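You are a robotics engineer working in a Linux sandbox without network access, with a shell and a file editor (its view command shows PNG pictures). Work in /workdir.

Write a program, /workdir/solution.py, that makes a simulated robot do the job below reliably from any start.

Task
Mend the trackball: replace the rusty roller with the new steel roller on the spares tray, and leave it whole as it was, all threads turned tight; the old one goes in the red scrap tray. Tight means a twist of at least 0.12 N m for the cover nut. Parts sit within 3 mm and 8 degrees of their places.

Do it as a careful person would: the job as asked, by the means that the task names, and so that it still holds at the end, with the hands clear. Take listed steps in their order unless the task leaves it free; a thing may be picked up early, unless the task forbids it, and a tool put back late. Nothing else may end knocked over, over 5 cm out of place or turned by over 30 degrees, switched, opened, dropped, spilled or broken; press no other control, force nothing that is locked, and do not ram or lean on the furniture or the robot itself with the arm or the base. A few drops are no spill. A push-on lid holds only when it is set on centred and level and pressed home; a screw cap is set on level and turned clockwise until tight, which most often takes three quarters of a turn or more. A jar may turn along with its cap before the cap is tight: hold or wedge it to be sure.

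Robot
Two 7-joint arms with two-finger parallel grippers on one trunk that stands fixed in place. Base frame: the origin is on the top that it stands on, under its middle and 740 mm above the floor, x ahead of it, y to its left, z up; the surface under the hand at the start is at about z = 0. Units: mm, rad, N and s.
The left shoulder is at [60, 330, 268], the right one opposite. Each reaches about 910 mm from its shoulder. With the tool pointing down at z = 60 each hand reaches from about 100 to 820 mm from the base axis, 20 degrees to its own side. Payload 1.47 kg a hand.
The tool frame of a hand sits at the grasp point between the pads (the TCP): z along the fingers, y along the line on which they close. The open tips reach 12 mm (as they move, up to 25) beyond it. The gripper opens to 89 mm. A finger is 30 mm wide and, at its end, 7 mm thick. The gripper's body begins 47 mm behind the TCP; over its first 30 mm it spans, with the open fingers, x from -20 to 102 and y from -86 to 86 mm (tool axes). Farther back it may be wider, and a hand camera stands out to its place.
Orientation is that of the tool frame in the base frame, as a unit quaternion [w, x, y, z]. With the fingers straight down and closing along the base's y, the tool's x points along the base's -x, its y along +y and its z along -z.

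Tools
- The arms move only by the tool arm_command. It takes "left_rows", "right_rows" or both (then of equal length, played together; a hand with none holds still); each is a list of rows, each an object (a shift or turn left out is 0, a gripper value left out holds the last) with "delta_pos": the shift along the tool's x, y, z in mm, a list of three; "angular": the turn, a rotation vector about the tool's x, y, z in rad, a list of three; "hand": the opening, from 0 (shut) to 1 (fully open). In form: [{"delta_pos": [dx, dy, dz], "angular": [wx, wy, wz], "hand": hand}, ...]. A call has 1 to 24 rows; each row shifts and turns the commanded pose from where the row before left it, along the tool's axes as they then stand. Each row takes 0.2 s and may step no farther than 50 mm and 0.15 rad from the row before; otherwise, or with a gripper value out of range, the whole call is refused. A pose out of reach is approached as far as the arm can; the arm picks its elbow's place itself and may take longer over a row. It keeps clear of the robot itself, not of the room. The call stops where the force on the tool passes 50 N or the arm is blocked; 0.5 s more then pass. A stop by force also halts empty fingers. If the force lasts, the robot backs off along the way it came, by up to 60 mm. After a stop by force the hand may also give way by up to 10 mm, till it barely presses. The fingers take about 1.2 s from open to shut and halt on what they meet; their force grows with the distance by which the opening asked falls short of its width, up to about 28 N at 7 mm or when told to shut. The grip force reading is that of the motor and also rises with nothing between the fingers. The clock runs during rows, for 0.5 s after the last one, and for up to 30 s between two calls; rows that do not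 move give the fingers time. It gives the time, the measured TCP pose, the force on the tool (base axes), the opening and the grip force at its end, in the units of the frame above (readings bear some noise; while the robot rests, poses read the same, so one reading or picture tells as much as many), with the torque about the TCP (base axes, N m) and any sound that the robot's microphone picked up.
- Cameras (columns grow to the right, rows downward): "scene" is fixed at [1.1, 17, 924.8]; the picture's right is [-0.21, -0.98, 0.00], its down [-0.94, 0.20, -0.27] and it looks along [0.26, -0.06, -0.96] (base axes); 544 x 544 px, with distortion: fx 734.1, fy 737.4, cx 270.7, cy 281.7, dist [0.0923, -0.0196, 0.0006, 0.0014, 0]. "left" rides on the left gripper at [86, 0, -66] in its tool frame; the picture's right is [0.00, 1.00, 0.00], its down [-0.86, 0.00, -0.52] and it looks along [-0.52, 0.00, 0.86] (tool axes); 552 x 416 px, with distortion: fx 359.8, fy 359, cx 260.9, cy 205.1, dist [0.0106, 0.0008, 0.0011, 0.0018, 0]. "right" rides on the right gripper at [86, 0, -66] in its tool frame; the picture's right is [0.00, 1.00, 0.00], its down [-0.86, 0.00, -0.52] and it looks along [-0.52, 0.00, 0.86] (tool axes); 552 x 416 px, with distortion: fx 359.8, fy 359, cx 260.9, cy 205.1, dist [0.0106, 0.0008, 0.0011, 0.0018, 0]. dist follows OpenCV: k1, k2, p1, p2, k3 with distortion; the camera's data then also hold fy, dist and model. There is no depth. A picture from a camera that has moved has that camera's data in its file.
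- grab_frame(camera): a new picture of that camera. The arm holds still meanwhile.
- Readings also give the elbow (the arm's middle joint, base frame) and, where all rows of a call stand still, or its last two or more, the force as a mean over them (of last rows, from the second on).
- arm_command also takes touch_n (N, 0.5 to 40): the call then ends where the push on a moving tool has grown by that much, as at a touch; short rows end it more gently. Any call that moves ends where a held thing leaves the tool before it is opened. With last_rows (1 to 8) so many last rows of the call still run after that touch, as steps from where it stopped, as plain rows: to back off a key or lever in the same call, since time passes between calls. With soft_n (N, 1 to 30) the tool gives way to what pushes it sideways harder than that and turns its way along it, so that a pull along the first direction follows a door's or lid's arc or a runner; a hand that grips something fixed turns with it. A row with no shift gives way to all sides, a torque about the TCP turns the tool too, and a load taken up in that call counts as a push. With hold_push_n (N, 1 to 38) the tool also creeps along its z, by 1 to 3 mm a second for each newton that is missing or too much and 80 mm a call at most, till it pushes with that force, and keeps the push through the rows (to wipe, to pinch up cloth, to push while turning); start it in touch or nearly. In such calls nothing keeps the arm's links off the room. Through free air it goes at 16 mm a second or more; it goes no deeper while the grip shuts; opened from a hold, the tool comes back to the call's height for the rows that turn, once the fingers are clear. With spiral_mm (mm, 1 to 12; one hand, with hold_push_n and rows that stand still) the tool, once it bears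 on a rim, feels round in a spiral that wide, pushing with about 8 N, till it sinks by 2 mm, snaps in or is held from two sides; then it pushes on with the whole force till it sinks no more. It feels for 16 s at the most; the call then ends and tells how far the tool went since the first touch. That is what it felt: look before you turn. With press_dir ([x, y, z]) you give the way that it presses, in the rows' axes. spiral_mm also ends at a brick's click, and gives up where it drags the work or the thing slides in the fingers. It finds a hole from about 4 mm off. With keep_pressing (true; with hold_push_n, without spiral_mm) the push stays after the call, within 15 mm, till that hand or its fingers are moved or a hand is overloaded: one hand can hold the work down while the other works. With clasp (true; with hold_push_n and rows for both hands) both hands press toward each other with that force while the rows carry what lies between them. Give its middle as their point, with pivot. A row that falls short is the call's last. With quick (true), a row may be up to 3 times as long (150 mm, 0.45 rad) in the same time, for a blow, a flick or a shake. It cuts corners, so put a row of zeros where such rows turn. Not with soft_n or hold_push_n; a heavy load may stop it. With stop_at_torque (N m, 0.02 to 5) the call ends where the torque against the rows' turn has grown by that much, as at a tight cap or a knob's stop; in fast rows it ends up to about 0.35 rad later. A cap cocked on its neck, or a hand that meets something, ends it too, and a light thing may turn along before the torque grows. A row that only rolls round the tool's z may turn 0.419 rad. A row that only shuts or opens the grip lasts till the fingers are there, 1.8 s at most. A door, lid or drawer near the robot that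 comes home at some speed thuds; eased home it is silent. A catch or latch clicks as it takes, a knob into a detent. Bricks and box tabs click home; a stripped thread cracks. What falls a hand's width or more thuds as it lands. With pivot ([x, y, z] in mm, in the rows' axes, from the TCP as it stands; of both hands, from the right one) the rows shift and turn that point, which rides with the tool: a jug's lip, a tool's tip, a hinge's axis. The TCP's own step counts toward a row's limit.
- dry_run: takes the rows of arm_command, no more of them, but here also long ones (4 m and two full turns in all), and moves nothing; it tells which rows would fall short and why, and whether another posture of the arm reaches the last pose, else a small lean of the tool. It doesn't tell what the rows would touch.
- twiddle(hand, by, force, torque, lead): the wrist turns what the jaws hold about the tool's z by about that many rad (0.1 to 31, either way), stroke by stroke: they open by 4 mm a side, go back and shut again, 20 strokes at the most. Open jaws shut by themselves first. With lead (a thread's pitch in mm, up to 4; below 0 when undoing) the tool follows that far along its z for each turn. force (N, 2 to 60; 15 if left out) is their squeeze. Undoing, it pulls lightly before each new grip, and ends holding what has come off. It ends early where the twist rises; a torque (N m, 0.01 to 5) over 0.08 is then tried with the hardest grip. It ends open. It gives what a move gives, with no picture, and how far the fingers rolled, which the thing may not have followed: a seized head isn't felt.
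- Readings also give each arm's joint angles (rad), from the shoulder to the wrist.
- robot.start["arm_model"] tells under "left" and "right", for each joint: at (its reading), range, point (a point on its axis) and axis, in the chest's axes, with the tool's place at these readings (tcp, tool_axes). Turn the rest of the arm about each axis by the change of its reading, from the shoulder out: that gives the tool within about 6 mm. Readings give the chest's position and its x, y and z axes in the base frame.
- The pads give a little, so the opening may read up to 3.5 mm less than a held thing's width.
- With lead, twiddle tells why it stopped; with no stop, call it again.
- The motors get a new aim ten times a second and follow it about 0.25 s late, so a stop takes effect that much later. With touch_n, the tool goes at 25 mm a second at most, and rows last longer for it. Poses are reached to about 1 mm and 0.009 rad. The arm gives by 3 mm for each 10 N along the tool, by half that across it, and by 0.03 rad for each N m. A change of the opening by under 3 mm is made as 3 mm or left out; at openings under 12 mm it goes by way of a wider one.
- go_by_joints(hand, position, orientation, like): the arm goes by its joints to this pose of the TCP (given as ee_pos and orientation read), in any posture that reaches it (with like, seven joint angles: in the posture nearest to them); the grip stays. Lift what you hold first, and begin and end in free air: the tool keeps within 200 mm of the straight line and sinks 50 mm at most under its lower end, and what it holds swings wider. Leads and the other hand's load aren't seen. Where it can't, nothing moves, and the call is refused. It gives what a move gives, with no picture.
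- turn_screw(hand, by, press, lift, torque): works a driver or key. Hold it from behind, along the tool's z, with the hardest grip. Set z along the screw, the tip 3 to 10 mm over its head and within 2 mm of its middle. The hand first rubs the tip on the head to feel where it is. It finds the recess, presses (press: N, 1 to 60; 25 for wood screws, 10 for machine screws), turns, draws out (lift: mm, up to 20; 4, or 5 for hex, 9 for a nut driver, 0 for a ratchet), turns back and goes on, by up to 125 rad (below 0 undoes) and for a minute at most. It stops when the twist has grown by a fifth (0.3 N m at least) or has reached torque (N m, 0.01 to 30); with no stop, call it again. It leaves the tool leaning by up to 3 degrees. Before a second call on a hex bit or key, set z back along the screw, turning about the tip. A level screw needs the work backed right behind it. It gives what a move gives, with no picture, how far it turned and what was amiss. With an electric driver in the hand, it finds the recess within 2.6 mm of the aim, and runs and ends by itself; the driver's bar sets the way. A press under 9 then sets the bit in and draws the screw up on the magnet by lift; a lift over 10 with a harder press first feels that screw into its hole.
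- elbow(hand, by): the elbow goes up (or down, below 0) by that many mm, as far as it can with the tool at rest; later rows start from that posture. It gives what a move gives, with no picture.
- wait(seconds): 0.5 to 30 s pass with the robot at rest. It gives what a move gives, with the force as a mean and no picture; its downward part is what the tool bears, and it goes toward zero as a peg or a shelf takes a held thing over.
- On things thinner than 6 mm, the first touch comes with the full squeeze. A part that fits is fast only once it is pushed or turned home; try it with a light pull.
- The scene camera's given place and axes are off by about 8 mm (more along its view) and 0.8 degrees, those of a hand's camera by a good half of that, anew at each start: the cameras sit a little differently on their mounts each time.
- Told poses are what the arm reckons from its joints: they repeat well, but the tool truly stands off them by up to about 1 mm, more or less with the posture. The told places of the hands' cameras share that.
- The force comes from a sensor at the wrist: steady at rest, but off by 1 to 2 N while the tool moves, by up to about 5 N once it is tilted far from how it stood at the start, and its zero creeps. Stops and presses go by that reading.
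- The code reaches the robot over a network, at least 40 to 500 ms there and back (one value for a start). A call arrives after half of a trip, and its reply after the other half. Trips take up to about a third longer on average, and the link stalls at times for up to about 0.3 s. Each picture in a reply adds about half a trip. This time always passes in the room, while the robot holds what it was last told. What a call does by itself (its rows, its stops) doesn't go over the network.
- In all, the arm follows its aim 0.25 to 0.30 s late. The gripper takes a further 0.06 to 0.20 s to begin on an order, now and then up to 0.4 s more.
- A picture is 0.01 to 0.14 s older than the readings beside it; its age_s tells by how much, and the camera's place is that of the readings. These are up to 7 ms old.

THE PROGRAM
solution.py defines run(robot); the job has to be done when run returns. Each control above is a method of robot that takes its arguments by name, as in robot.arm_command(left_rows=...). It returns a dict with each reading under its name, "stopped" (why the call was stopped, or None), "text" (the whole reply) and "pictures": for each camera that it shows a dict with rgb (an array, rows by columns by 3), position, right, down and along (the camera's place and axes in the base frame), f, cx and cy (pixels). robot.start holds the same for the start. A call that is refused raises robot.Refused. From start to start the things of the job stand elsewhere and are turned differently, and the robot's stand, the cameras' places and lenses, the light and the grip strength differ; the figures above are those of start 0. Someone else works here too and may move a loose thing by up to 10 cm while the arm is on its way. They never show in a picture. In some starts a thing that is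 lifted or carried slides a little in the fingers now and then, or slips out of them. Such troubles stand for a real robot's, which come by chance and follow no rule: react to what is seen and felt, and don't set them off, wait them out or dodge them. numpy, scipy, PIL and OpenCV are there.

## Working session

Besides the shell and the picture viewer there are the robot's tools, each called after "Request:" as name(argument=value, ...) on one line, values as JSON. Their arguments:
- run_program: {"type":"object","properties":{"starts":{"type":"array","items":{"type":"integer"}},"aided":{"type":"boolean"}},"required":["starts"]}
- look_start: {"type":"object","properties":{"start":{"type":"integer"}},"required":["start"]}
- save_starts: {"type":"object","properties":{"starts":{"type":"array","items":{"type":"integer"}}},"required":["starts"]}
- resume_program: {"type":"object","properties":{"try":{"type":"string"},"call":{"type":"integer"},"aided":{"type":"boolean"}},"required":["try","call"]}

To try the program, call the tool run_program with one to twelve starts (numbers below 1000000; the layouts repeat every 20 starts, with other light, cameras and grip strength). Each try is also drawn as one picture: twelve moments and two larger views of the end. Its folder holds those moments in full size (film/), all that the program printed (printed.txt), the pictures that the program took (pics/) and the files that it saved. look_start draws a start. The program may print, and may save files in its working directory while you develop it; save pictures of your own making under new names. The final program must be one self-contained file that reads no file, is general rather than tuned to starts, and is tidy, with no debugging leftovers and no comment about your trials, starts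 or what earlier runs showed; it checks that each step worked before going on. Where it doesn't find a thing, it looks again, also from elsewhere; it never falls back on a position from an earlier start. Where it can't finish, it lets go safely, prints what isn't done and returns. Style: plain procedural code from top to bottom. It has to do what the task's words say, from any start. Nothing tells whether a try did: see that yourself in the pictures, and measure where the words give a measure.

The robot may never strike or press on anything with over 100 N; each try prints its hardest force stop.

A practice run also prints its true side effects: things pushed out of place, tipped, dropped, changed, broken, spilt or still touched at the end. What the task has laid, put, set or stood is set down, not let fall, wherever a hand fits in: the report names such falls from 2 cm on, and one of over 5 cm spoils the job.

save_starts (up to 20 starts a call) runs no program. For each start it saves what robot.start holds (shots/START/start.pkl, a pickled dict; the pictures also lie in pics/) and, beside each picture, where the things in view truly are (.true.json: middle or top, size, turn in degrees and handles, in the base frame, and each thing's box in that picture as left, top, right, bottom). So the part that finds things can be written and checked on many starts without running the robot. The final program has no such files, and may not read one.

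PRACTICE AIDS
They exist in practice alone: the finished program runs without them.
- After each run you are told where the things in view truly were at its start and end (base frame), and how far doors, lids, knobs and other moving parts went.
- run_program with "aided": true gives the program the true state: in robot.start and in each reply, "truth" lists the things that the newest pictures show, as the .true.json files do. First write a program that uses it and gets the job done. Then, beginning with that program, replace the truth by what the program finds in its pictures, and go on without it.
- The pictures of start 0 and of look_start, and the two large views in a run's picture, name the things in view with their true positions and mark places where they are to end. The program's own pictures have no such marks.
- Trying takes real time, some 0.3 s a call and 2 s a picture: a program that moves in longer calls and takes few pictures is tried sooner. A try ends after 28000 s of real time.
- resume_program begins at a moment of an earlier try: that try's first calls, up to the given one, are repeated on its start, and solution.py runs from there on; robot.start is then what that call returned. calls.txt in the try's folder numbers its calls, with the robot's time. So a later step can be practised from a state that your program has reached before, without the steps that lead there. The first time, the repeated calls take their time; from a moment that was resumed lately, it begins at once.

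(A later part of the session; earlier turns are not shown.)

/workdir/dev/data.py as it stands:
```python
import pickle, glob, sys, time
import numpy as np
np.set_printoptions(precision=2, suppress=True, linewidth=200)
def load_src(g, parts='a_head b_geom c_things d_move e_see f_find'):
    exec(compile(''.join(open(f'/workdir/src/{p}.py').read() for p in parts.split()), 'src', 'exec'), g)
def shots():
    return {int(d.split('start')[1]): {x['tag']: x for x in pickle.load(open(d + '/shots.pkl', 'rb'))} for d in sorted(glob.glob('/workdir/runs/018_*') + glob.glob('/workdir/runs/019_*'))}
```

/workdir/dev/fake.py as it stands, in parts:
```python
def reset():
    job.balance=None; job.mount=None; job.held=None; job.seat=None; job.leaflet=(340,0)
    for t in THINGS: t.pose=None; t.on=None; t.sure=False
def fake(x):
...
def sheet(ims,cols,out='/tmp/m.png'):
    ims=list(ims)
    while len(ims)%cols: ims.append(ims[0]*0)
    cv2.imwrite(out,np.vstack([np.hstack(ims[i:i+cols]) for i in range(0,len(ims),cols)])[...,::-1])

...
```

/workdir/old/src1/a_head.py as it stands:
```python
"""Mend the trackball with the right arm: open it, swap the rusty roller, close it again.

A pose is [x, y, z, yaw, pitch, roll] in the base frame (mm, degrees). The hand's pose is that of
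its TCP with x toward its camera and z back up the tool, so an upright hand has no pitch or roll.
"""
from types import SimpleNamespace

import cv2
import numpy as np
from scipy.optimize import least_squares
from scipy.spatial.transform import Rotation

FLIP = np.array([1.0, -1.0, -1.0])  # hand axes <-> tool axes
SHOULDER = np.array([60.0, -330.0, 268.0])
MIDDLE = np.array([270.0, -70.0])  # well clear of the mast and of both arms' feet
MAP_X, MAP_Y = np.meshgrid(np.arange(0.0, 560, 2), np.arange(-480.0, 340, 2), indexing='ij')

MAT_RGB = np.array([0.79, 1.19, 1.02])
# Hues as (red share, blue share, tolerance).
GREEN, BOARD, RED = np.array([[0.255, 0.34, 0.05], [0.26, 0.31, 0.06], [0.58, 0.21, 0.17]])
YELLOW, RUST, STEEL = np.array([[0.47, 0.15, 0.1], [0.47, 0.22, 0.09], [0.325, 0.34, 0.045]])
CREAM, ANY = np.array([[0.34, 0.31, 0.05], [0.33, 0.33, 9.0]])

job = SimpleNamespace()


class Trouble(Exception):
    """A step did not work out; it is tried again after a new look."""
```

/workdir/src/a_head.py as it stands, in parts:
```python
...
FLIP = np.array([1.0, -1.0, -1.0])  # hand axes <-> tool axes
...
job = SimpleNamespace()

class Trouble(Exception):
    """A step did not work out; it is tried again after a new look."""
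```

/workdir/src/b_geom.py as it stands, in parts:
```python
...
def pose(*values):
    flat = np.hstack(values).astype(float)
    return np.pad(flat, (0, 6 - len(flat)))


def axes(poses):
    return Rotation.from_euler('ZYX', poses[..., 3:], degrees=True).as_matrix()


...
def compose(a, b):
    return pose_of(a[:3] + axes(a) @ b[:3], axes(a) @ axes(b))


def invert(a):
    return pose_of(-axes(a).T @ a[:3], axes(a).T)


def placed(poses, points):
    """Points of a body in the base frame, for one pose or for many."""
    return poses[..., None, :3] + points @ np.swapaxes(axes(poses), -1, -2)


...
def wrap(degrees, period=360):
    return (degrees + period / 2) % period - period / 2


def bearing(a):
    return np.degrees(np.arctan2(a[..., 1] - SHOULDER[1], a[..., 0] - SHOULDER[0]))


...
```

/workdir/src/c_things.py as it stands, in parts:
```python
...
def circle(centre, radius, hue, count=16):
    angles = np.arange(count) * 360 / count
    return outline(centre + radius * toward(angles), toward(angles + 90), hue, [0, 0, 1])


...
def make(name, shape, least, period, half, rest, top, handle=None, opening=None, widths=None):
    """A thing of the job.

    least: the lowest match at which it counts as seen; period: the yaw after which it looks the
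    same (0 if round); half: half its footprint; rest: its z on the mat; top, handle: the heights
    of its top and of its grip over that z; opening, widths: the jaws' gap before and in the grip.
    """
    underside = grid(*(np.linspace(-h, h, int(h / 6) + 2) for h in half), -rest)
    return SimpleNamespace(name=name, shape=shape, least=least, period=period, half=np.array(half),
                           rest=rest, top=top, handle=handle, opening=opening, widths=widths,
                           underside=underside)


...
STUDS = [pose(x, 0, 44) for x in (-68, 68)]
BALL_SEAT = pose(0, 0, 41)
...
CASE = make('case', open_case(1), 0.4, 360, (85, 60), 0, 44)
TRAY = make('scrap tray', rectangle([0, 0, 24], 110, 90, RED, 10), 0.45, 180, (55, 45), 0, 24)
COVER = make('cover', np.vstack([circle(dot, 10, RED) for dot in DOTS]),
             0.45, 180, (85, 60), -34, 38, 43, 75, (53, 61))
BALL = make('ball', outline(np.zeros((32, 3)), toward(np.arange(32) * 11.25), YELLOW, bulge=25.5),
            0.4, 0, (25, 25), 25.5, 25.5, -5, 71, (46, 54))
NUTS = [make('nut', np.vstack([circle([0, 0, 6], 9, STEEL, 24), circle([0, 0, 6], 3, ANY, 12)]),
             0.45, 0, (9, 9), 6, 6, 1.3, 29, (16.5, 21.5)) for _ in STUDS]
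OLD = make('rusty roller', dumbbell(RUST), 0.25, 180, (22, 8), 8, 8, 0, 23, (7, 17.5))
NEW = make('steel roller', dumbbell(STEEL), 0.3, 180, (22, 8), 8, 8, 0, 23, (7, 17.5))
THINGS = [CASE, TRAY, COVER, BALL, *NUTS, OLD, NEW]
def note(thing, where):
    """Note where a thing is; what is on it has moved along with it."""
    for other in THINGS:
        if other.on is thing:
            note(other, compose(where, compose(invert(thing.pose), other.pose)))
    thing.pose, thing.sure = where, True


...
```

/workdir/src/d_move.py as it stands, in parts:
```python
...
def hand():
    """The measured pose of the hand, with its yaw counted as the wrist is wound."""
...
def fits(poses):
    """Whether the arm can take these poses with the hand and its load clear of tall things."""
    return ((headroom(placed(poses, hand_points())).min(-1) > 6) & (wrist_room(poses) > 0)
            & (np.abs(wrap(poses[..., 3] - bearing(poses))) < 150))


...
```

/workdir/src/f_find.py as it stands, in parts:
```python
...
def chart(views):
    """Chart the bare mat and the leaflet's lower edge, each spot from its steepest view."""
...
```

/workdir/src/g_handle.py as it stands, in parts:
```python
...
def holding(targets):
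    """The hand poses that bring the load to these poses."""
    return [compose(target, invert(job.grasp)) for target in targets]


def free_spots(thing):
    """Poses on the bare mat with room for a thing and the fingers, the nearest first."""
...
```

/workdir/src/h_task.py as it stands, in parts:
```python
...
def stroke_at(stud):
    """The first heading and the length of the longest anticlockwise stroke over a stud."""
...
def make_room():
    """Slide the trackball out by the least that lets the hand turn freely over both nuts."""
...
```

```bash
cd /workdir; cut -c1-200 runs/020_start1/log.txt
```

```text
   7.8  > get_bearings (call 4)
  17.3    chart [460.   0.]
  41.4    calibrate [218.1 -96.8   0.   81.8   0.    0. ] ERR [0.1 0.2 0. ] yaw -0.2 tilt 0 [   1.6  -42.3 -101.1   -0.2    0.1   -0.1]
  41.4    chart [464.   1.]
  56.8    examine scrap tray v8 True [387.7  94.6   0. ] -> [388.4  94.    0.   87.9   0.   -0. ] ERR [ 0.4 -0.   0. ] yaw -0.1 tilt 0 0.80 0.80 0.80
  76.2    examine steel roller v10 True [ 391.7 -210.5    8. ] -> [ 390.8 -211.1    7.4  253.8    0.2   -0. ] ERR [-0.2 -0.1 -0.6] yaw -1.2 tilt 0 0.44 0.44 0.44
  79.8  > take_nut_off nut (call 43)
  85.8    sight cover v11 True 0.66 [217.9 -97.3  -0.   81.8   0.   -0. ] ERR [-0.1 -0.3 -0. ] yaw -0.2 tilt 0
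  90.6    sink left -1.3 xy [-0.4 -0.3] [ 208.3 -164.6   66.3  -86.9    0.     0. ] [-0.1, 0.2, 0.2]
  96.8    CALL 54 stopped in row 5 (right hand): the force on the tool changed by as much as was asked; the commanded pose now lies on the row's line, as far along as the tool got [] False [ 207.  -16
  97.8    threaded True 18.4 [ 207.1 -165.1   66.1]
 106.0    sink left 0.3 xy [0.6 0.5] [ 208.3 -164.6   67.1  -86.9    0.     0. ] [0.3, 0.6, 0.1]
 112.1    CALL 63 stopped in row 3 (right hand): the force on the tool changed by as much as was asked; the commanded pose now lies on the row's line, as far along as the tool got [] False [ 207.8 -16
 113.1    threaded True 18.4 [ 207.8 -165.4   67.5]
 121.2    sink left 0.7 xy [ 0.8 -0.8] [ 208.3 -164.6   67.8  -86.9    0.     0. ] [0.1, 0.4, 0.0]
 127.4    CALL 72 stopped in row 3 (right hand): the force on the tool changed by as much as was asked; the commanded pose now lies on the row's line, as far along as the tool got [] False [ 207.8 -16
 128.3    threaded True 18.4 [ 207.8 -165.7   68.9]
 136.0    sink left 0.2 xy [0.3 0.1] [ 208.3 -164.6   68.6  -86.9    0.     0. ] [0.1, 0.4, 0.1]
 141.7    CALL 81 stopped in row 3 (right hand): the force on the tool changed by as much as was asked; the commanded pose now lies on the row's line, as far along as the tool got [] False [ 208.5 -16
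 142.7    threaded True 18.4 [ 208.5 -165.7   69.5]
 150.5    sink left -0.2 xy [ 0.  -0.1] [ 208.3 -164.6   69.3  -86.9    0.     0. ] [-0.1, 0.5, 0.0]
 156.5    CALL 90 stopped in row 2 (right hand): the force on the tool changed by as much as was asked; the commanded pose now lies on the row's line, as far along as the tool got [] False [ 208.4 -16
 157.4    threaded True 18.4 [ 208.5 -165.9   69.6]
 165.1    sink left 0.0 xy [ 0.2 -0.4] [ 208.3 -164.6   70.1  -86.9    0.     0. ] [0.3, 0.1, -0.1]
 170.8    CALL 99 stopped in row 2 (right hand): the force on the tool changed by as much as was asked; the commanded pose now lies on the row's line, as far along as the tool got [] False [ 208.5 -16
 171.7    threaded True 18.4 [ 208.6 -164.7   70.4]
 179.3    sink left 1.1 xy [0.4 1.3] [ 208.3 -164.6   70.8  -86.9    0.     0. ] [0.3, 0.3, 0.3]
 186.1    threaded False 18.4 [ 209.1 -164.    78.7]
 186.1    > put_aside (call 108)
 196.5      CALL 113 stopped in row 17 (right hand): the force on the tool changed by as much as was asked; the commanded pose now lies on the row's line, as far along as the tool got [] False [ 320.6
 196.5      sink left -0.1 xy [0.6 0.3] [ 320.  -160.    28.3 -177.2    0.     0. ] [0.3, 0.6, 0.3]
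 200.9  > take_nut_off nut (call 116)
 212.2    sight cover v12 True 0.64 [217.9 -98.3  -0.   82.    0.   -0. ] ERR [-0.1 -0.3 -0. ] yaw -0.0 tilt 0
 217.3    sink left -0.4 xy [-0.1 -0.3] [227.4 -31.   66.3 -74.2   0.    0. ] [-0.1, 0.6, -0.1]
 224.1    CALL 128 stopped in row 4 (right hand): the force on the tool changed by as much as was asked; the commanded pose now lies on the row's line, as far along as the tool got [] False [227.1 -30
 225.1    threaded True 20.0 [227.5 -30.7  67. ]
 233.1    sink left -0.1 xy [ 0.2 -0.8] [227.4 -31.   67.  -74.2   0.    0. ] [0.2, 0.5, 0.2]
 238.9    CALL 137 stopped in row 2 (right hand): the force on the tool changed by as much as was asked; the commanded pose now lies on the row's line, as far along as the tool got [] False [226.7 -31
 240.0    threaded True 20.0 [226.6 -31.1  67.6]
 247.5    sink left 0.1 xy [ 0.2 -0.5] [227.4 -31.   67.8 -74.2   0.    0. ] [0.3, 0.3, 0.1]
 253.3    CALL 146 stopped in row 2 (right hand): the force on the tool changed by as much as was asked; the commanded pose now lies on the row's line, as far along as the tool got [] False [226.8 -31
 254.2    threaded True 20.0 [226.8 -31.   68.8]
 261.5    sink left 0.6 xy [ 0.8 -0.6] [227.4 -31.   68.5 -74.2   0.    0. ] [0.1, 0.5, 0.0]
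 267.7    CALL 155 stopped in row 4 (right hand): the force on the tool changed by as much as was asked; the commanded pose now lies on the row's line, as far along as the tool got [] False [227.4 -31
 268.6    threaded True 20.0 [227.4 -31.6  69.8]
 276.0    sink left -0.4 xy [0.5 0.5] [227.4 -31.   69.3 -74.2   0.    0. ] [0.4, 0.3, -0.1]
 282.5    CALL 164 stopped in row 5 (right hand): the force on the tool changed by as much as was asked; the commanded pose now lies on the row's line, as far along as the tool got [] False [227.4 -30
 283.4    threaded True 20.0 [227.5 -30.4  69.8]
 291.4    sink left 0.1 xy [-0.8  0.4] [227.4 -31.   70.  -74.2   0.    0. ] [0.1, 0.7, -0.1]
 297.4    CALL 173 stopped in row 2 (right hand): the force on the tool changed by as much as was asked; the commanded pose now lies on the row's line, as far along as the tool got [] False [226.2 -31
 298.3    threaded True 20.0 [226.2 -31.   70.8]
 305.8    sink left 0.0 xy [0.4 0.5] [227.4 -31.   70.8 -74.2   0.    0. ] [-0.1, 0.3, 0.2]
 312.5    threaded False 20.0 [227.4 -29.9  77.5]
 312.5    > put_aside (call 182)
 322.6      CALL 187 stopped in row 18 (right hand): the force on the tool changed by as much as was asked; the commanded pose now lies on the row's line, as far along as the tool got [] False [230.1 
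 322.6      sink left -0.3 xy [0.1 0.6] [ 230.    40.    28.3 -164.4    0.     0. ] [-0.1, 0.4, 0.3]
 327.0  > take_cover_off (call 190)
 342.7    chart [464.   1.]
 352.6    sight cover v16 True 0.63 [217.3 -98.5  -0.   81.9  -0.   -0. ] ERR [-0.7 -0.5 -0. ] yaw -0.1 tilt 0
 358.6    sink left 0.3 xy [-0.  -0.1] [217.3 -98.5  64.  171.9   0.    0. ] [0.4, 0.3, 0.0]
 360.7    take cover gap 57.2 force 27.5 [ -0.3   0.  -64.4 -90.1   0.4  -0.3]
 360.7    > put_aside (call 212)
 374.0      CALL 217 stopped in row 17 (right hand): the force on the tool changed by as much as was asked; the commanded pose now lies on the row's line, as far along as the tool got [] False [149.2 
 374.0      sink left -0.1 xy [-0.5 -0.5] [149.7 109.6  30.4 142.   -0.3  -0.4] [0.3, 0.2, 0.7]
 378.5    dry: right hand would fall short: row 2 (row 2: the arm would meet the other arm; short by 6.0 mm and 0.035 rad; no clear posture reaches the last pose fro
 378.5    dry: right hand would fall short: row 2 (row 2: the arm would meet the other arm; short by 4.0 mm and 0.035 rad; no clear posture reaches the last pose fro
 381.0    dry: right hand would fall short: row 1, 2 (row 1: the arm would meet the other arm; short by 16.0 mm and 0.89 rad; another posture of the arm reaches the 
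 381.0    dry: right hand would fall short: row 1, 2 (row 1: the arm would meet the other arm; short by 15.0 mm and 0.75 rad; another posture of the arm reaches the 
 381.0    dry: right hand would fall short: row 1, 2, 3 (row 1: the arm would meet the other arm; short by 11.0 mm and 0.646 rad; another posture of the arm reaches 
 381.0    dry: right hand would fall short: row 1, 2 (row 1: the arm would meet the other arm; short by 13.0 mm and 0.646 rad; another posture of the arm reaches the
 381.0    dry: right hand would fall short: row 1, 2, 3 (row 1: the arm would meet the other arm; short by 5.0 mm and 0.646 rad; another posture of the arm reaches t
 381.0    dry: right hand would fall short: row 1, 2 (row 1: the arm would meet the other arm; short by 11.0 mm and 0.593 rad; another posture of the arm reaches the
 381.0    dry: right hand would fall short: row 1, 2, 3 (row 1: the arm would meet the other arm; short by 19.0 mm and 0.541 rad; another posture of the arm reaches 
 381.0    dry: right hand would fall short: row 1, 2 (row 1: the arm would meet the other arm; short by 29.0 mm and 0.785 rad; another posture of the arm reaches the
 381.0    dry: right hand would fall short: row 1 (row 1: the arm would meet the other arm; short by 19.0 mm and 0.593 rad; another posture of the arm reaches the la
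 381.0    dry: right hand would fall short: row 1, 2 (row 1: the arm would meet the other arm; short by 26.0 mm and 0.663 rad; another posture of the arm reaches the
 388.9    examine cover v18 True [149.4 109.3 -34. ] -> [149.4 109.  -33.7  52.1   0.2   0.2] ERR [0.6 0.  0.3] yaw 0.1 tilt 0 0.78 0.78 0.78
 402.2  > take_ball_out (call 246)
 408.0    sight ball v21 True 0.50 [218.2 -97.6  41.   82.    0.   -0. ] ERR [ 0.2  0.4 -0. ] yaw 0.0 tilt 0
 414.3    sink left -0.5 xy [ 0.2 -0.6] [218.2 -97.6  57.   82.    0.    0. ] [0.6, 0.1, -0.1]
 416.4    take ball gap 50.4 force 27.1 [  0.2   0.  -15.8   0.    0.    0. ]
 421.8    refit ball v22 0.59 [ -1.6   0.1 -16.9   0.   -0.   -0. ] ERR [-1.1 -0.9 -1.6] yaw 0.0 tilt 1
 421.8    sight cover v22 True 0.51 [149.5 108.8 -33.7  52.2   0.2   0.2] ERR [ 0.7 -0.2  0.3] yaw 0.2 tilt 0
 429.0    CALL 262 stopped in row 20 (right hand): the force on the tool changed by as much as was asked; the commanded pose now lies on the row's line, as far along as the tool got [] False [150.9 11
 429.0    sink left -1.9 xy [-0.   0.1] [150.9 110.1  53.1  52.2   0.2   0.2] [-0.4, 0.4, 0.4]
 441.5    examine ball v24 True [149.8 108.8  36.3] -> [150.7 109.5  34.4  52.2  -0.   -0. ] ERR [-0.3 -0.5 -1.6] yaw 0.0 tilt 1 0.85 0.85 0.85
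 443.7  > find_rusty_roller (call 272)
 452.4    sight case v26 True 0.73 [217.7 -98.7  -0.   82.   -0.   -0. ] ERR [-0.3 -0.7 -0. ] yaw -0.0 tilt 0
 454.9  > scrap_old_roller (call 280)
 461.2    sight rusty roller v27 True 0.47 [ 240.8 -101.5   22.   -98.4    0.     0. ] ERR [-0.2  0.5  0. ] yaw -0.4 tilt 0
 468.1    sink left 0.3 xy [ 0.5 -0. ] [ 240.8 -101.5   43.    81.6    0.     0. ] [0.1, 0.5, 0.0]
 469.6    take rusty roller gap 10.0 force 28.3 [  0.1   0.  -21.4 179.9   0.2   0.1]
 477.2    refit rusty roller v28 0.46 [   0.4    0.   -21.2 -179.9    0.     0.2] ERR [-0.5  0.  -0.2] yaw -0.3 tilt 0
 477.2    sight scrap tray v28 True 0.73 [387.9  96.4   0.   87.8   0.   -0. ] ERR [-0.1  2.4  0. ] yaw -0.2 tilt 0
 484.5    CALL 297 stopped in row 18 (right hand): the force on the tool changed by as much as was asked; the commanded pose now lies on the row's line, as far along as the tool got [] False [387.5  9
 484.5    sink left -0.3 xy [-0.3  0.6] [387.8  96.8  33.6 -92.3   0.    0.2] [0.0, 0.4, 0.5]
 501.6    examine rusty roller v30 True [387.9  96.4  12.4] -> [387.3  97.2  11.7  87.6  -0.1  -0. ] ERR [ 0.3  0.2 -0.3] yaw -0.4 tilt 9 0.47 0.47 0.14
 505.3  > fit_new_roller (call 308)
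 511.5    sight steel roller v31 True 0.43 [ 391.1 -210.9    7.4  255.5    0.2   -0. ] ERR [ 0.1  0.1 -0.6] yaw 0.5 tilt 0
 519.0    sink left -0.1 xy [-0.4 -0.1] [ 391.1 -210.9   28.4   75.5    0.     0. ] [0.1, 0.5, -0.5]
 520.5    take steel roller gap 10.0 force 27.4 [ -0.3   0.  -21.2 180.    0.2   0.1]
 525.5    refit steel roller v32 0.54 [ -0.1   0.1 -21.2 179.8  -0.2   0.1] ERR [ 0.2  0.4 -0.6] yaw -0.1 tilt 0
 525.5    sight case v32 True 0.52 [217.7 -98.   -0.   82.1  -0.   -0. ] ERR [-0.3 -0.  -0. ] yaw 0.1 tilt 0
 531.1    CALL 324 stopped in row 8 (right hand): the force on the tool changed by as much as was asked; the commanded pose now lies on the row's line, as far along as the tool got [] False [ 240.7 -1
 531.1    sink left 9.2 xy [ 0.1 -0.1] [ 240.6 -101.2   43.2   82.4   -0.2    0.1] [0.4, 0.9, -0.1]
 542.8    examine steel roller v34 True [ 240.5 -101.2   22. ] -> [ 240.5 -102.3   21.1  -98.7   -2.5    0. ] ERR [ 0.5 -0.3 -0.9] yaw -0.7 tilt 15 0.41 0.41 0.15
 546.3  > put_ball_in (call 334)
 551.6    sight ball v35 True 0.83 [150.4 109.7  34.4  52.2   0.   -0. ] ERR [-0.6 -0.3 -1.6] yaw 0.0 tilt 1
 557.9    sink left 0.1 xy [-0.2 -0.1] [150.4 109.7  50.4  52.2   0.    0. ] [0.0, 0.6, 0.0]
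 560.0    take ball gap 50.4 force 27.2 [  0.1   0.  -16.5   0.    0.    0. ]
 565.2    refit ball v36 0.45 [ -1.9   0.1 -17.   -0.   -0.   -0. ] ERR [-0.  -2.2 -1.3] yaw 0.0 tilt 1
 565.2    sight case v36 False 0.39 [217.8 -97.9  -0.   81.9  -0.   -0. ] ERR [-0.2  0.1 -0. ] yaw -0.1 tilt 0
 565.2    !! put_ball_in the case is not where it was
 565.2  > put_aside (call 347)
 576.6    CALL 352 stopped in row 19 (right hand): the force on the tool changed by as much as was asked; the commanded pose now lies on the row's line, as far along as the tool got [] False [349.7 -7
 576.6    sink left -1.8 xy [-0.7  0.3] [350.4 -78.1  42.5  81.7   0.    0. ] [0.3, 1.1, 0.0]
 580.5  > put_ball_in (call 355)
 580.5    > find case (call 355)
 588.4      examine case v38 True [217.7 -98.   -0. ] -> [217.9 -98.1   0.  442.   -0.   -0. ] ERR [-0.1 -0.1  0. ] yaw -0.0 tilt 0 0.70 0.70 0.70
 596.7    sight ball v39 True 0.53 [350.1 -76.8  25.5  81.9   0.    0. ] ERR [0.1 1.2 0.5] yaw 0.0 tilt 0
 603.6    sink left -0.2 xy [-0.3 -0.4] [350.1 -76.8  41.5  81.9   0.    0. ] [0.2, 0.8, 0.4]
 605.7    take ball gap 50.4 force 26.6 [  0.2   0.  -15.9   0.    0.    0. ]
 610.0    refit ball v40 0.45 [ -2.3  -0.  -17.5   0.    0.   -0. ] ERR [-0.4 -1.3 -2. ] yaw 0.0 tilt 0
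 610.0    sight case v40 True 0.42 [217.6 -98.1   0.  442.1  -0.   -0. ] ERR [-0.4 -0.1  0. ] yaw 0.1 tilt 0
 616.9    CALL 378 stopped in row 16 (right hand): the force on the tool changed by as much as was asked; the commanded pose now lies on the row's line, as far along as the tool got [] False [217.9 -9
 616.9    sink left 0.9 xy [ 0.  -0.1] [217.9 -95.8  58.5  82.1  -0.    0. ] [0.5, 0.5, 0.1]
 627.8    examine ball v42 True [217.6 -98.1  41. ] -> [217.9 -98.5  39.7  82.1   0.   -0. ] ERR [-0.1 -0.5 -1.3] yaw 0.0 tilt 8 0.58 0.58 0.58
 630.0  > put_cover_on (call 388)
 630.0    > find case (call 388)
 639.4      examine case v44 True [217.6 -98.1   0. ] -> [217.9 -98.2  -0.  442.    0.   -0. ] ERR [-0.1 -0.2 -0. ] yaw -0.0 tilt 0 0.69 0.69 0.69
 649.4    sight cover v45 True 0.80 [150.3 109.8 -33.7  52.    0.2   0.2] ERR [0.5 0.8 0.3] yaw 0.0 tilt 0
 656.7    sink left -0.1 xy [ 0.  -0.4] [150.5 109.8  30.3 142.    0.    0. ] [0.0, 0.6, 0.1]
 658.7    take cover gap 57.2 force 28.4 [  0.4   0.  -63.7 -90.3   0.3   0.1]
 664.4    refit cover v46 0.41 [ -0.2  -0.  -64.1 -90.2   0.1  -0.8] ERR [-0.6 -0.2  0.5] yaw 0.0 tilt 0
 671.5    CALL 411 stopped in row 17 (right hand): the force on the tool changed by as much as was asked; the commanded pose now lies on the row's line, as far along as the tool got [] False [218.9 -9
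 671.5    sink left 0.6 xy [0.4 0.6] [218.5 -98.4  64.1 172.2  -0.8  -0.1] [0.2, 0.8, -0.7]
 683.2    examine cover v48 True [217.9 -98.2  -0. ] -> [218.5 -98.   -0.   82.1  -0.1   0.1] ERR [ 0.5 -0.2 -0. ] yaw 0.1 tilt 0 0.79 0.79 0.79
 686.2  > put_nut_on nut (call 421)
 688.1    > start_nut nut (call 422)
 693.1      sight nut v49 True 0.69 [ 320.5 -159.9    6.  -177.1    0.     0. ] ERR [ 0.5  0.1 -0. ] yaw 0.0 tilt 0
 700.6      sink left 0.2 xy [-0.1  0.4] [ 320.5 -159.9   28.3  -57.1    0.     0. ] [0.2, 0.5, -0.1]
 702.1      !! start_nut the grip on the nut missed
 702.1    !! put_nut_on the grip on the nut missed
 705.5  > put_nut_on nut (call 434)
 706.9    > find nut (call 435)
 718.4      examine nut v51 False [ 320.5 -159.9    6. ] -> [ 320.5 -159.9    6.  -177.1    0.     0. ] ERR [43.5 79.1 -0. ] yaw 0.0 tilt 0 0.10 0.09 0.08
 729.2      chart [462.   0.]
 740.3      examine nut v56 True [ 277.2 -238.5    6. ] -> [ 277.3 -238.5    5.9    0.     0.    -0. ] ERR [ 0.3  0.5 -0.1] yaw 0.0 tilt 0 0.75 0.75 0.75
 740.3    > start_nut nut (call 459)
 746.6      sight nut v57 True 0.71 [ 277.5 -238.4    5.9    0.     0.    -0. ] ERR [ 0.5  0.6 -0.1] yaw 0.0 tilt 0
 753.8      sink left 0.5 xy [ 0.2 -0.1] [ 277.5 -238.4   28.2    0.     0.     0. ] [0.2, 0.8, 0.0]
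 755.4  Traceback (most recent call last):
  File "solution.py", line 1185, in run
    try: _run(Spy(robot))
         ~~~~^^^^^^^^^^^^
  File "solution.py", line 1095, in run
    while plan and attempt(*plan[0]):
                   ~~~~~~~^^^^^^^^^^
  File "solution.py", line 1077, in attempt
    step(*arguments)
    ~~~~^^^^^^^^^^^^
  File "solution.py", line 1150, in g
    try: r = f(*a, **k)
             ~^^^^^^^^^
  File "solution.py", line 900, in put_nut_on
    start_nut(nut)
    ~~~~~~~~~^^^^^
  File "solution.py", line 1150, in g
    try: r = f(*a, **k)
             ~^^^^^^^^^
  File "solution.py", line 865, in start_nut
    take_square(nut)
    ~~~~~~~~~~~^^^^^
  File "solution.py", line 740, in take_square
    take(thing)
    ~~~~^^^^^^^
  File "solution.py", line 1150, in g
    try: r = f(*a, **k)
             ~^^^^^^^^^
  File "solution.py", line 679, in take
    if thing in (other, other.on):
       ^^^^^^^^^^^^^^^^^^^^^^^^^^
ValueError: The truth value of an array with more than one element is ambiguous. Use a.any() or a.all()

 755.4  END cpu 48 calls 469 pics 58
```

```bash
cd /workdir; grep -v -E "CALL.*changed by as much|threaded True" runs/020_start4/log.txt | cut -c1-230 | sed -n '1,12p;28,50p'; grep -c dry: runs/020_start4/log.txt; grep -v -E "CALL.*changed by as much|threaded True|sink left" runs/020_start2/log.txt | cut -c1-200 | head -50
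```

```text
   8.4  > get_bearings (call 4)
  21.0    chart [470.   8.]
  49.9    calibrate [171.4 -20.6   0.   90.7   0.    0. ] ERR [ 0.4 -0.6  0. ] yaw -0.3 tilt 0 [  -2.3  -34.4 -107.9    0.2    0.    -0.5]
  49.9    chart [460.   7.]
  67.2    examine scrap tray v8 True [347.7 129.1   0. ] -> [347.6 128.3   0.  119.6   0.    0. ] ERR [ 0.6 -0.7  0. ] yaw -0.4 tilt 0 0.80 0.80 0.80
  89.8    examine steel roller v10 True [306.3  22.6   8. ] -> [306.6  22.6   7.6 352.9  -1.7   0. ] ERR [ 0.6 -1.4 -0.4] yaw 0.9 tilt 0 0.50 0.50 0.50
  94.2  > take_nut_off nut (call 43)
 101.7    sight cover v11 True 0.65 [171.4 -20.7  -0.   90.7  -0.   -0. ] ERR [ 0.4 -0.7 -0. ] yaw -0.3 tilt 0
 107.8    sink left -0.6 xy [0.5 0. ] [172.2 -88.7  66.3 -69.9   0.    0. ] [0.3, 0.2, 0.0]
 125.5    sink left 0.1 xy [-0.2  0.6] [172.2 -88.7  67.  -69.9   0.    0. ] [0.3, 0.4, 0.2]
 142.6    sink left 0.1 xy [-0.6  0.6] [172.2 -88.7  67.8 -69.9   0.    0. ] [0.1, 0.2, 0.2]
 159.4    sink left 0.7 xy [ 0.5 -0.1] [172.2 -88.7  68.5 -69.9   0.    0. ] [0.1, 0.1, 0.6]
 364.6    threaded False 18.4 [170.3  46.1  77.8]
 364.6    > put_aside (call 182)
 376.0      sink left -0.4 xy [-0.1  0.5] [ 170.   120.    28.3 -152.     0.     0. ] [0.4, -0.2, 0.6]
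 380.8  > take_cover_off (call 190)
 399.5    chart [460.   7.]
 406.9    sight cover v16 True 0.60 [171.  -22.3  -0.   90.4  -0.   -0. ] ERR [-0.  -1.3 -0. ] yaw 0.4 tilt 0
 414.5    sink left -0.4 xy [-0.5 -0.3] [171.  -22.3  64.    0.4   0.    0. ] [0.1, -0.1, 0.2]
 416.8    take cover gap 57.1 force 27.7 [  0.7   0.  -63.7  89.9  -0.1  -0.2]
 416.8    > put_aside (call 211)
 416.8      !! put_aside there is no way for the arm to get there
 416.8    !! take_cover_off there is no way for the arm to get there
 416.8  > put_aside (call 211)
 416.8    !! put_aside there is no way for the arm to get there
 416.8  > put_aside (call 211)
 416.8    !! put_aside there is no way for the arm to get there
 416.8  > put_aside (call 211)
 416.8    !! put_aside there is no way for the arm to get there
 416.8  > put_aside (call 211)
 416.8    !! put_aside there is no way for the arm to get there
 416.8  > put_aside (call 211)
 416.8    !! put_aside there is no way for the arm to get there
 416.8  > put_aside (call 211)
 416.8    !! put_aside there is no way for the arm to get there
0
   7.9  > get_bearings (call 4)
  18.2    chart [474.   8.]
  41.9    calibrate [ 276.9 -134.     0.   139.8    0.     0. ] ERR [-1.1 -0.   0. ] yaw -0.2 tilt 0 [  -2.   -36.  -102.     0.2    0.3   -0.2]
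  41.9    chart [468.   8.]
  58.3    examine scrap tray v8 True [361.8 119.9   0. ] -> [361.1 119.6  -0.   74.3  -0.    0. ] ERR [-1.9  0.6 -0. ] yaw 0.3 tilt 0 0.78 0.78 0.78
  78.5    examine steel roller v10 True [ 355.2 -302.5    8. ] -> [ 355.1 -301.6    7.6   64.7   -1.2    0. ] ERR [-0.9  0.4 -0.4] yaw -0.3 tilt 0 0.48 0.47 0.13
  82.2  > take_nut_off nut (call 42)
  88.2    sight cover v11 True 0.67 [ 276.7 -133.4    0.   139.8   -0.     0. ] ERR [-1.3  0.6  0. ] yaw -0.2 tilt 0
 209.0    threaded False 18.2 [ 328.9 -177.7   79.4]
 209.0    > put_aside (call 116)
 223.0  > take_nut_off nut (call 124)
 234.0    sight cover v12 True 0.52 [ 276.4 -134.3    0.   139.5   -0.    -0. ] ERR [-0.6 -0.3  0. ] yaw 0.5 tilt 0
 335.0    threaded False 18.2 [224.2 -89.6  76.9]
 335.0    > put_aside (call 190)
 349.4  > take_cover_off (call 198)
 365.6    chart [468.   8.]
 371.8    sight cover v16 True 0.62 [ 276.  -133.9    0.   139.8   -0.     0. ] ERR [-1.   0.1  0. ] yaw -0.2 tilt 0
 380.1    take cover gap 57.3 force 20.3 [ -0.    0.  -64.   90.    0.3  -0.1]
 380.1    > put_aside (call 219)
 404.4    examine cover v18 True [190.   70.8 -34. ] -> [190.1  70.3 -34.  169.7  -0.1   0. ] ERR [-0.9 -0.7  0. ] yaw -0.3 tilt 0 0.80 0.80 0.80
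 417.4  > take_ball_out (call 241)
 425.2    sight ball v21 True 0.57 [ 276.4 -133.9   41.   139.8   -0.     0. ] ERR [-0.6  0.1 -0. ] yaw 0.0 tilt 0
 433.9    take ball gap 50.6 force 20.1 [ -0.1   0.  -15.7   0.    0.    0. ]
 439.5    refit ball v22 0.56 [ -1.2   0.2 -16.2  -0.   -0.    0. ] ERR [ 0.5 -0.9 -1.1] yaw 0.0 tilt 1
 439.5    sight cover v22 True 0.49 [190.   70.1 -34.  169.8  -0.1   0. ] ERR [-1.  -0.9  0. ] yaw -0.2 tilt 0
 458.9    examine ball v24 True [190.1  70.1  36. ] -> [188.8  71.   34.7 169.8   0.   -0. ] ERR [-1.2 -1.  -1.3] yaw 0.0 tilt 1 0.86 0.86 0.86
 461.2  > find_rusty_roller (call 267)
 470.1    sight case v26 True 0.74 [ 276.4 -134.4    0.   139.8   -0.     0. ] ERR [-0.6 -0.4  0. ] yaw -0.2 tilt 0
 472.6  > scrap_old_roller (call 275)
 478.2    sight rusty roller v27 True 0.43 [ 291.4 -116.4   22.   -40.4    0.    -0. ] ERR [-0.6 -0.4  0. ] yaw -0.4 tilt 0
 486.9    take rusty roller gap 15.7 force 19.5 [ -0.1   0.  -20.7  -0.1   0.3  -0.1]
 492.8    refit rusty roller v28 0.57 [ -0.2   0.2 -20.2  -0.1  -0.   -0.1] ERR [-1.2  0.7 -0.3] yaw -0.2 tilt 1
 492.8    sight scrap tray v28 True 0.65 [361.  119.5  -0.   74.3   0.    0. ] ERR [-2.   0.5 -0. ] yaw 0.3 tilt 0
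 512.6    examine rusty roller v30 True [361.  119.5  12.4] -> [362.1 120.2  12.3  74.8  -2.6  -0. ] ERR [-1.9  0.2  0.3] yaw 0.8 tilt 0 0.42 0.42 0.12
 516.3  > fit_new_roller (call 301)
 523.0    sight steel roller v31 True 0.46 [ 354.7 -301.5    7.6   63.8   -1.2    0. ] ERR [-1.3  0.5 -0.4] yaw -1.2 tilt 0
 532.2    take steel roller gap 15.7 force 19.6 [  0.3   0.  -21.3  -0.   -1.2  -0.3]
 537.5    refit steel roller v32 0.50 [ -0.1   0.4 -21.1  -0.2   0.2  -0.3] ERR [-1.2  0.8 -0.4] yaw -0.5 tilt 2
 537.5    sight case v32 True 0.49 [ 276.  -134.    -0.   139.9   -0.    -0. ] ERR [-1. -0. -0.] yaw -0.1 tilt 0
 557.7    examine steel roller v34 True [ 290.8 -116.4   22. ] -> [ 290.6 -115.9   22.3  -40.3    0.4    0. ] ERR [-0.4  0.1  0.3] yaw 0.7 tilt 15 0.46 0.46 0.46
 561.4  > put_ball_in (call 327)
 570.8    sight ball v35 True 0.80 [189.3  70.6  34.7 169.8   0.   -0. ] ERR [-0.7 -1.4 -1.3] yaw 0.0 tilt 1
 579.8    take ball gap 50.6 force 19.3 [ -0.3   0.  -15.5   0.    0.    0. ]
 585.1    refit ball v36 0.45 [ -1.9   0.3 -16.1  -0.   -0.    0. ] ERR [ 1.1 -2.2 -1.8] yaw 0.0 tilt 1
 585.1    sight case v36 False 0.38 [ 276.1 -134.4   -0.   139.8   -0.    -0. ] ERR [-0.9 -0.4 -0. ] yaw -0.2 tilt 0
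 585.1    !! put_ball_in the case is not where it was
 585.1  > put_aside (call 341)
 601.1  > put_ball_in (call 349)
 601.1    > find case (call 349)
 610.2      examine case v38 True [ 276. -134.   -0.] -> [ 276.2 -134.3    0.   499.8    0.     0. ] ERR [-0.8 -0.3  0. ] yaw -0.2 tilt 0 0.73 0.73 0.73
```

View /workdir/runs/020_start1/film.png

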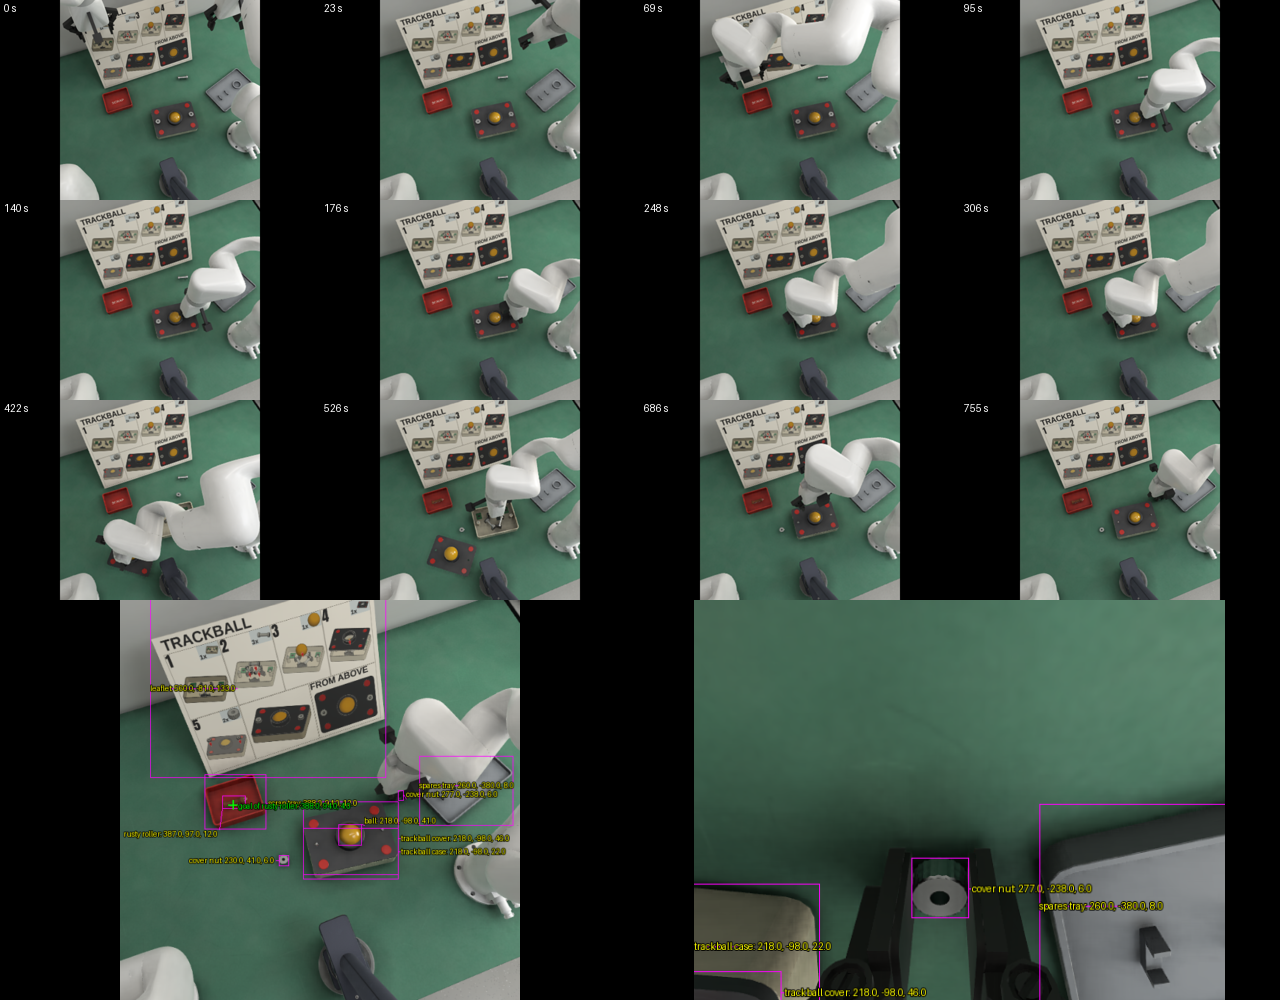

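```bash
cd /workdir; python - <<'E'
s=open('src/a_head.py').read()
s=s.replace('''class Trouble(Exception):''','''class Thing(SimpleNamespace):
    __eq__, __ne__ = object.__eq__, object.__ne__


class Trouble(Exception):''')
open('src/a_head.py','w').write(s)
s=open('src/c_things.py').read()
s=s.replace('''    return SimpleNamespace(name=name, shape=shape, least=least, period=period, half=np.array(half),
                           rest=rest, top=top, handle=handle, opening=opening, widths=widths,
                           underside=underside)''','''    return Thing(name=name, shape=shape, least=least, period=period, half=np.array(half), rest=rest,
                 top=top, handle=handle, opening=opening, widths=widths, underside=underside)''')
open('src/c_things.py','w').write(s)
E
cat > dev/world.py <<'E'
import sys; sys.path.insert(0,'/workdir/dev')
from data import *
load_src(globals(),'a_head b_geom c_things d_move e_see f_find g_handle h_task')
exec(open('/workdir/dev/fake.py').read())
D=shots(); LAY=pickle.load(open('dev/layouts.pkl','rb')); CAL=pickle.load(open('dev/cal.pkl','rb'))
def trs(s,n): return [pose(t['centre'],t['yaw']) for t in LAY[s%20] if t['name']==n]
def set_hand(h,g=29):
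    qx,qy,qz,qw=Rotation.from_matrix(axes(h)*FLIP).as_quat()
    job.now={'right_orientation':[qw,qx,qy,qz],'right_ee_pos':h[:3],'right_finger_gap':g,'right_joint angles':[0]*6+[np.radians(wrap(bearing(h)-h[3]))]}
def world(s):
    S=D[s]; reset(); V=[fake(S[t]) for t in ('s0','s1','s2')]; job.mount=CAL[s][0]; chart(V)
    c=trs(s,'trackball case')[0]; c[2]=0
    for t in THINGS: t.sure=True; t.misses=0
    CASE.pose=c; COVER.pose=c.copy(); BALL.pose=compose(c,BALL_SEAT); CASE.on=COVER; BALL.on=CASE
    for n,st in zip(NUTS,STUDS): n.pose=compose(c,st); n.stud=st; n.undone=0; n.on=CASE
    TRAY.pose=trs(s,'scrap tray')[0]*[1,1,0,1,0,0]; NEW.pose=trs(s,'steel roller')[0]; OLD.sure=False
    job.slid=np.zeros(2); set_hand(pose(300,-100,150))
def px(p): return np.int32([(338-p[1])/2,(558-p[0])/2])
def box(im,p,half,col): cv2.polylines(im,[np.array([px(q) for q in placed(p,np.array([[1,1,0],[1,-1,0],[-1,-1,0],[-1,1,0]])*[*half,0])])],True,col,1)
E
cat > /tmp/t25.py <<'E'
exec(open('/workdir/dev/world.py').read())
ims=[]
for s in D:
    world(s); jaws=lambda g:None
    sh=[0,0]
    def slide(shift):
        global sh; sh=shift; note(COVER,COVER.pose+pose(shift))
    t0=time.time()
    try: make_room()
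    except Trouble as e: sh='FAIL'
    t1=time.time()
    st=[stroke_at(n.pose)[1] for n in NUTS]
    set_hand(compose(COVER.pose,pose(0,0,64,90)),57); job.held=COVER; job.grasp=compose(invert(hand()),COVER.pose)
    P=free_spots(COVER); ok=fits(np.array(holding(P))) if len(P) else np.zeros(0,bool)
    print(s%20,'shift',sh,'%.1fs'%(t1-t0),st,len(P),ok.sum(),'%.1fs'%(time.time()-t1))
    im=np.uint8(np.dstack([job.mat*90,job.mat*160,job.mat*120])[::-1,::-1]).copy()
    for p in P[ok]: cv2.circle(im,tuple(px(p).tolist()),1,(255,255,0),-1)
    if ok.any(): box(im,P[ok][0],COVER.half,(255,0,0))
    box(im,CASE.pose,CASE.half,(255,255,255)); cv2.putText(im,str(s%20),(5,20),0,0.7,(255,255,0),2); ims.append(im)
sheet(ims,4)
E
python /tmp/t25.py
```

```text
0 shift [0, 0] 0.0s [270, 270] 153 117 0.1s
1 shift [0, 0] 0.0s [270, 270] 660 559 0.2s
2 shift [0, 0] 0.0s [270, 270] 533 530 0.2s
3 shift [0, 0] 0.0s [270, 270] 102 87 0.1s
4 shift [0, 0] 0.0s [270, 270] 70 54 0.1s
5 shift [0, 0] 0.0s [270, 270] 684 531 0.2s
6 shift [0, 0] 0.0s [180, 270] 313 307 0.1s
7 shift [0, 0] 0.0s [180, 270] 74 74 0.1s
8 shift [12. 12.] 0.1s [180, 270] 595 509 0.2s
9 shift [0, 0] 0.0s [270, 270] 352 235 0.1s
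10 shift [0, 0] 0.0s [270, 270] 460 385 0.2s
11 shift [0, 0] 0.0s [270, 270] 11 11 0.0s
12 shift [0, 0] 0.0s [270, 225] 0 0 0.0s
13 shift [0, 0] 0.0s [270, 270] 0 0 0.0s
14 shift [0. 6.] 0.0s [135, 270] 392 390 0.1s
15 shift [0. 6.] 0.0s [270, 270] 318 235 0.1s
16 shift [0, 0] 0.0s [270, 270] 428 423 0.2s
17 shift [18. 18.] 0.1s [270, 270] 704 524 0.2s
18 shift [0, 0] 0.0s [270, 270] 309 240 0.1s
19 shift [0, 0] 0.0s [270, 270] 575 466 0.2s
```

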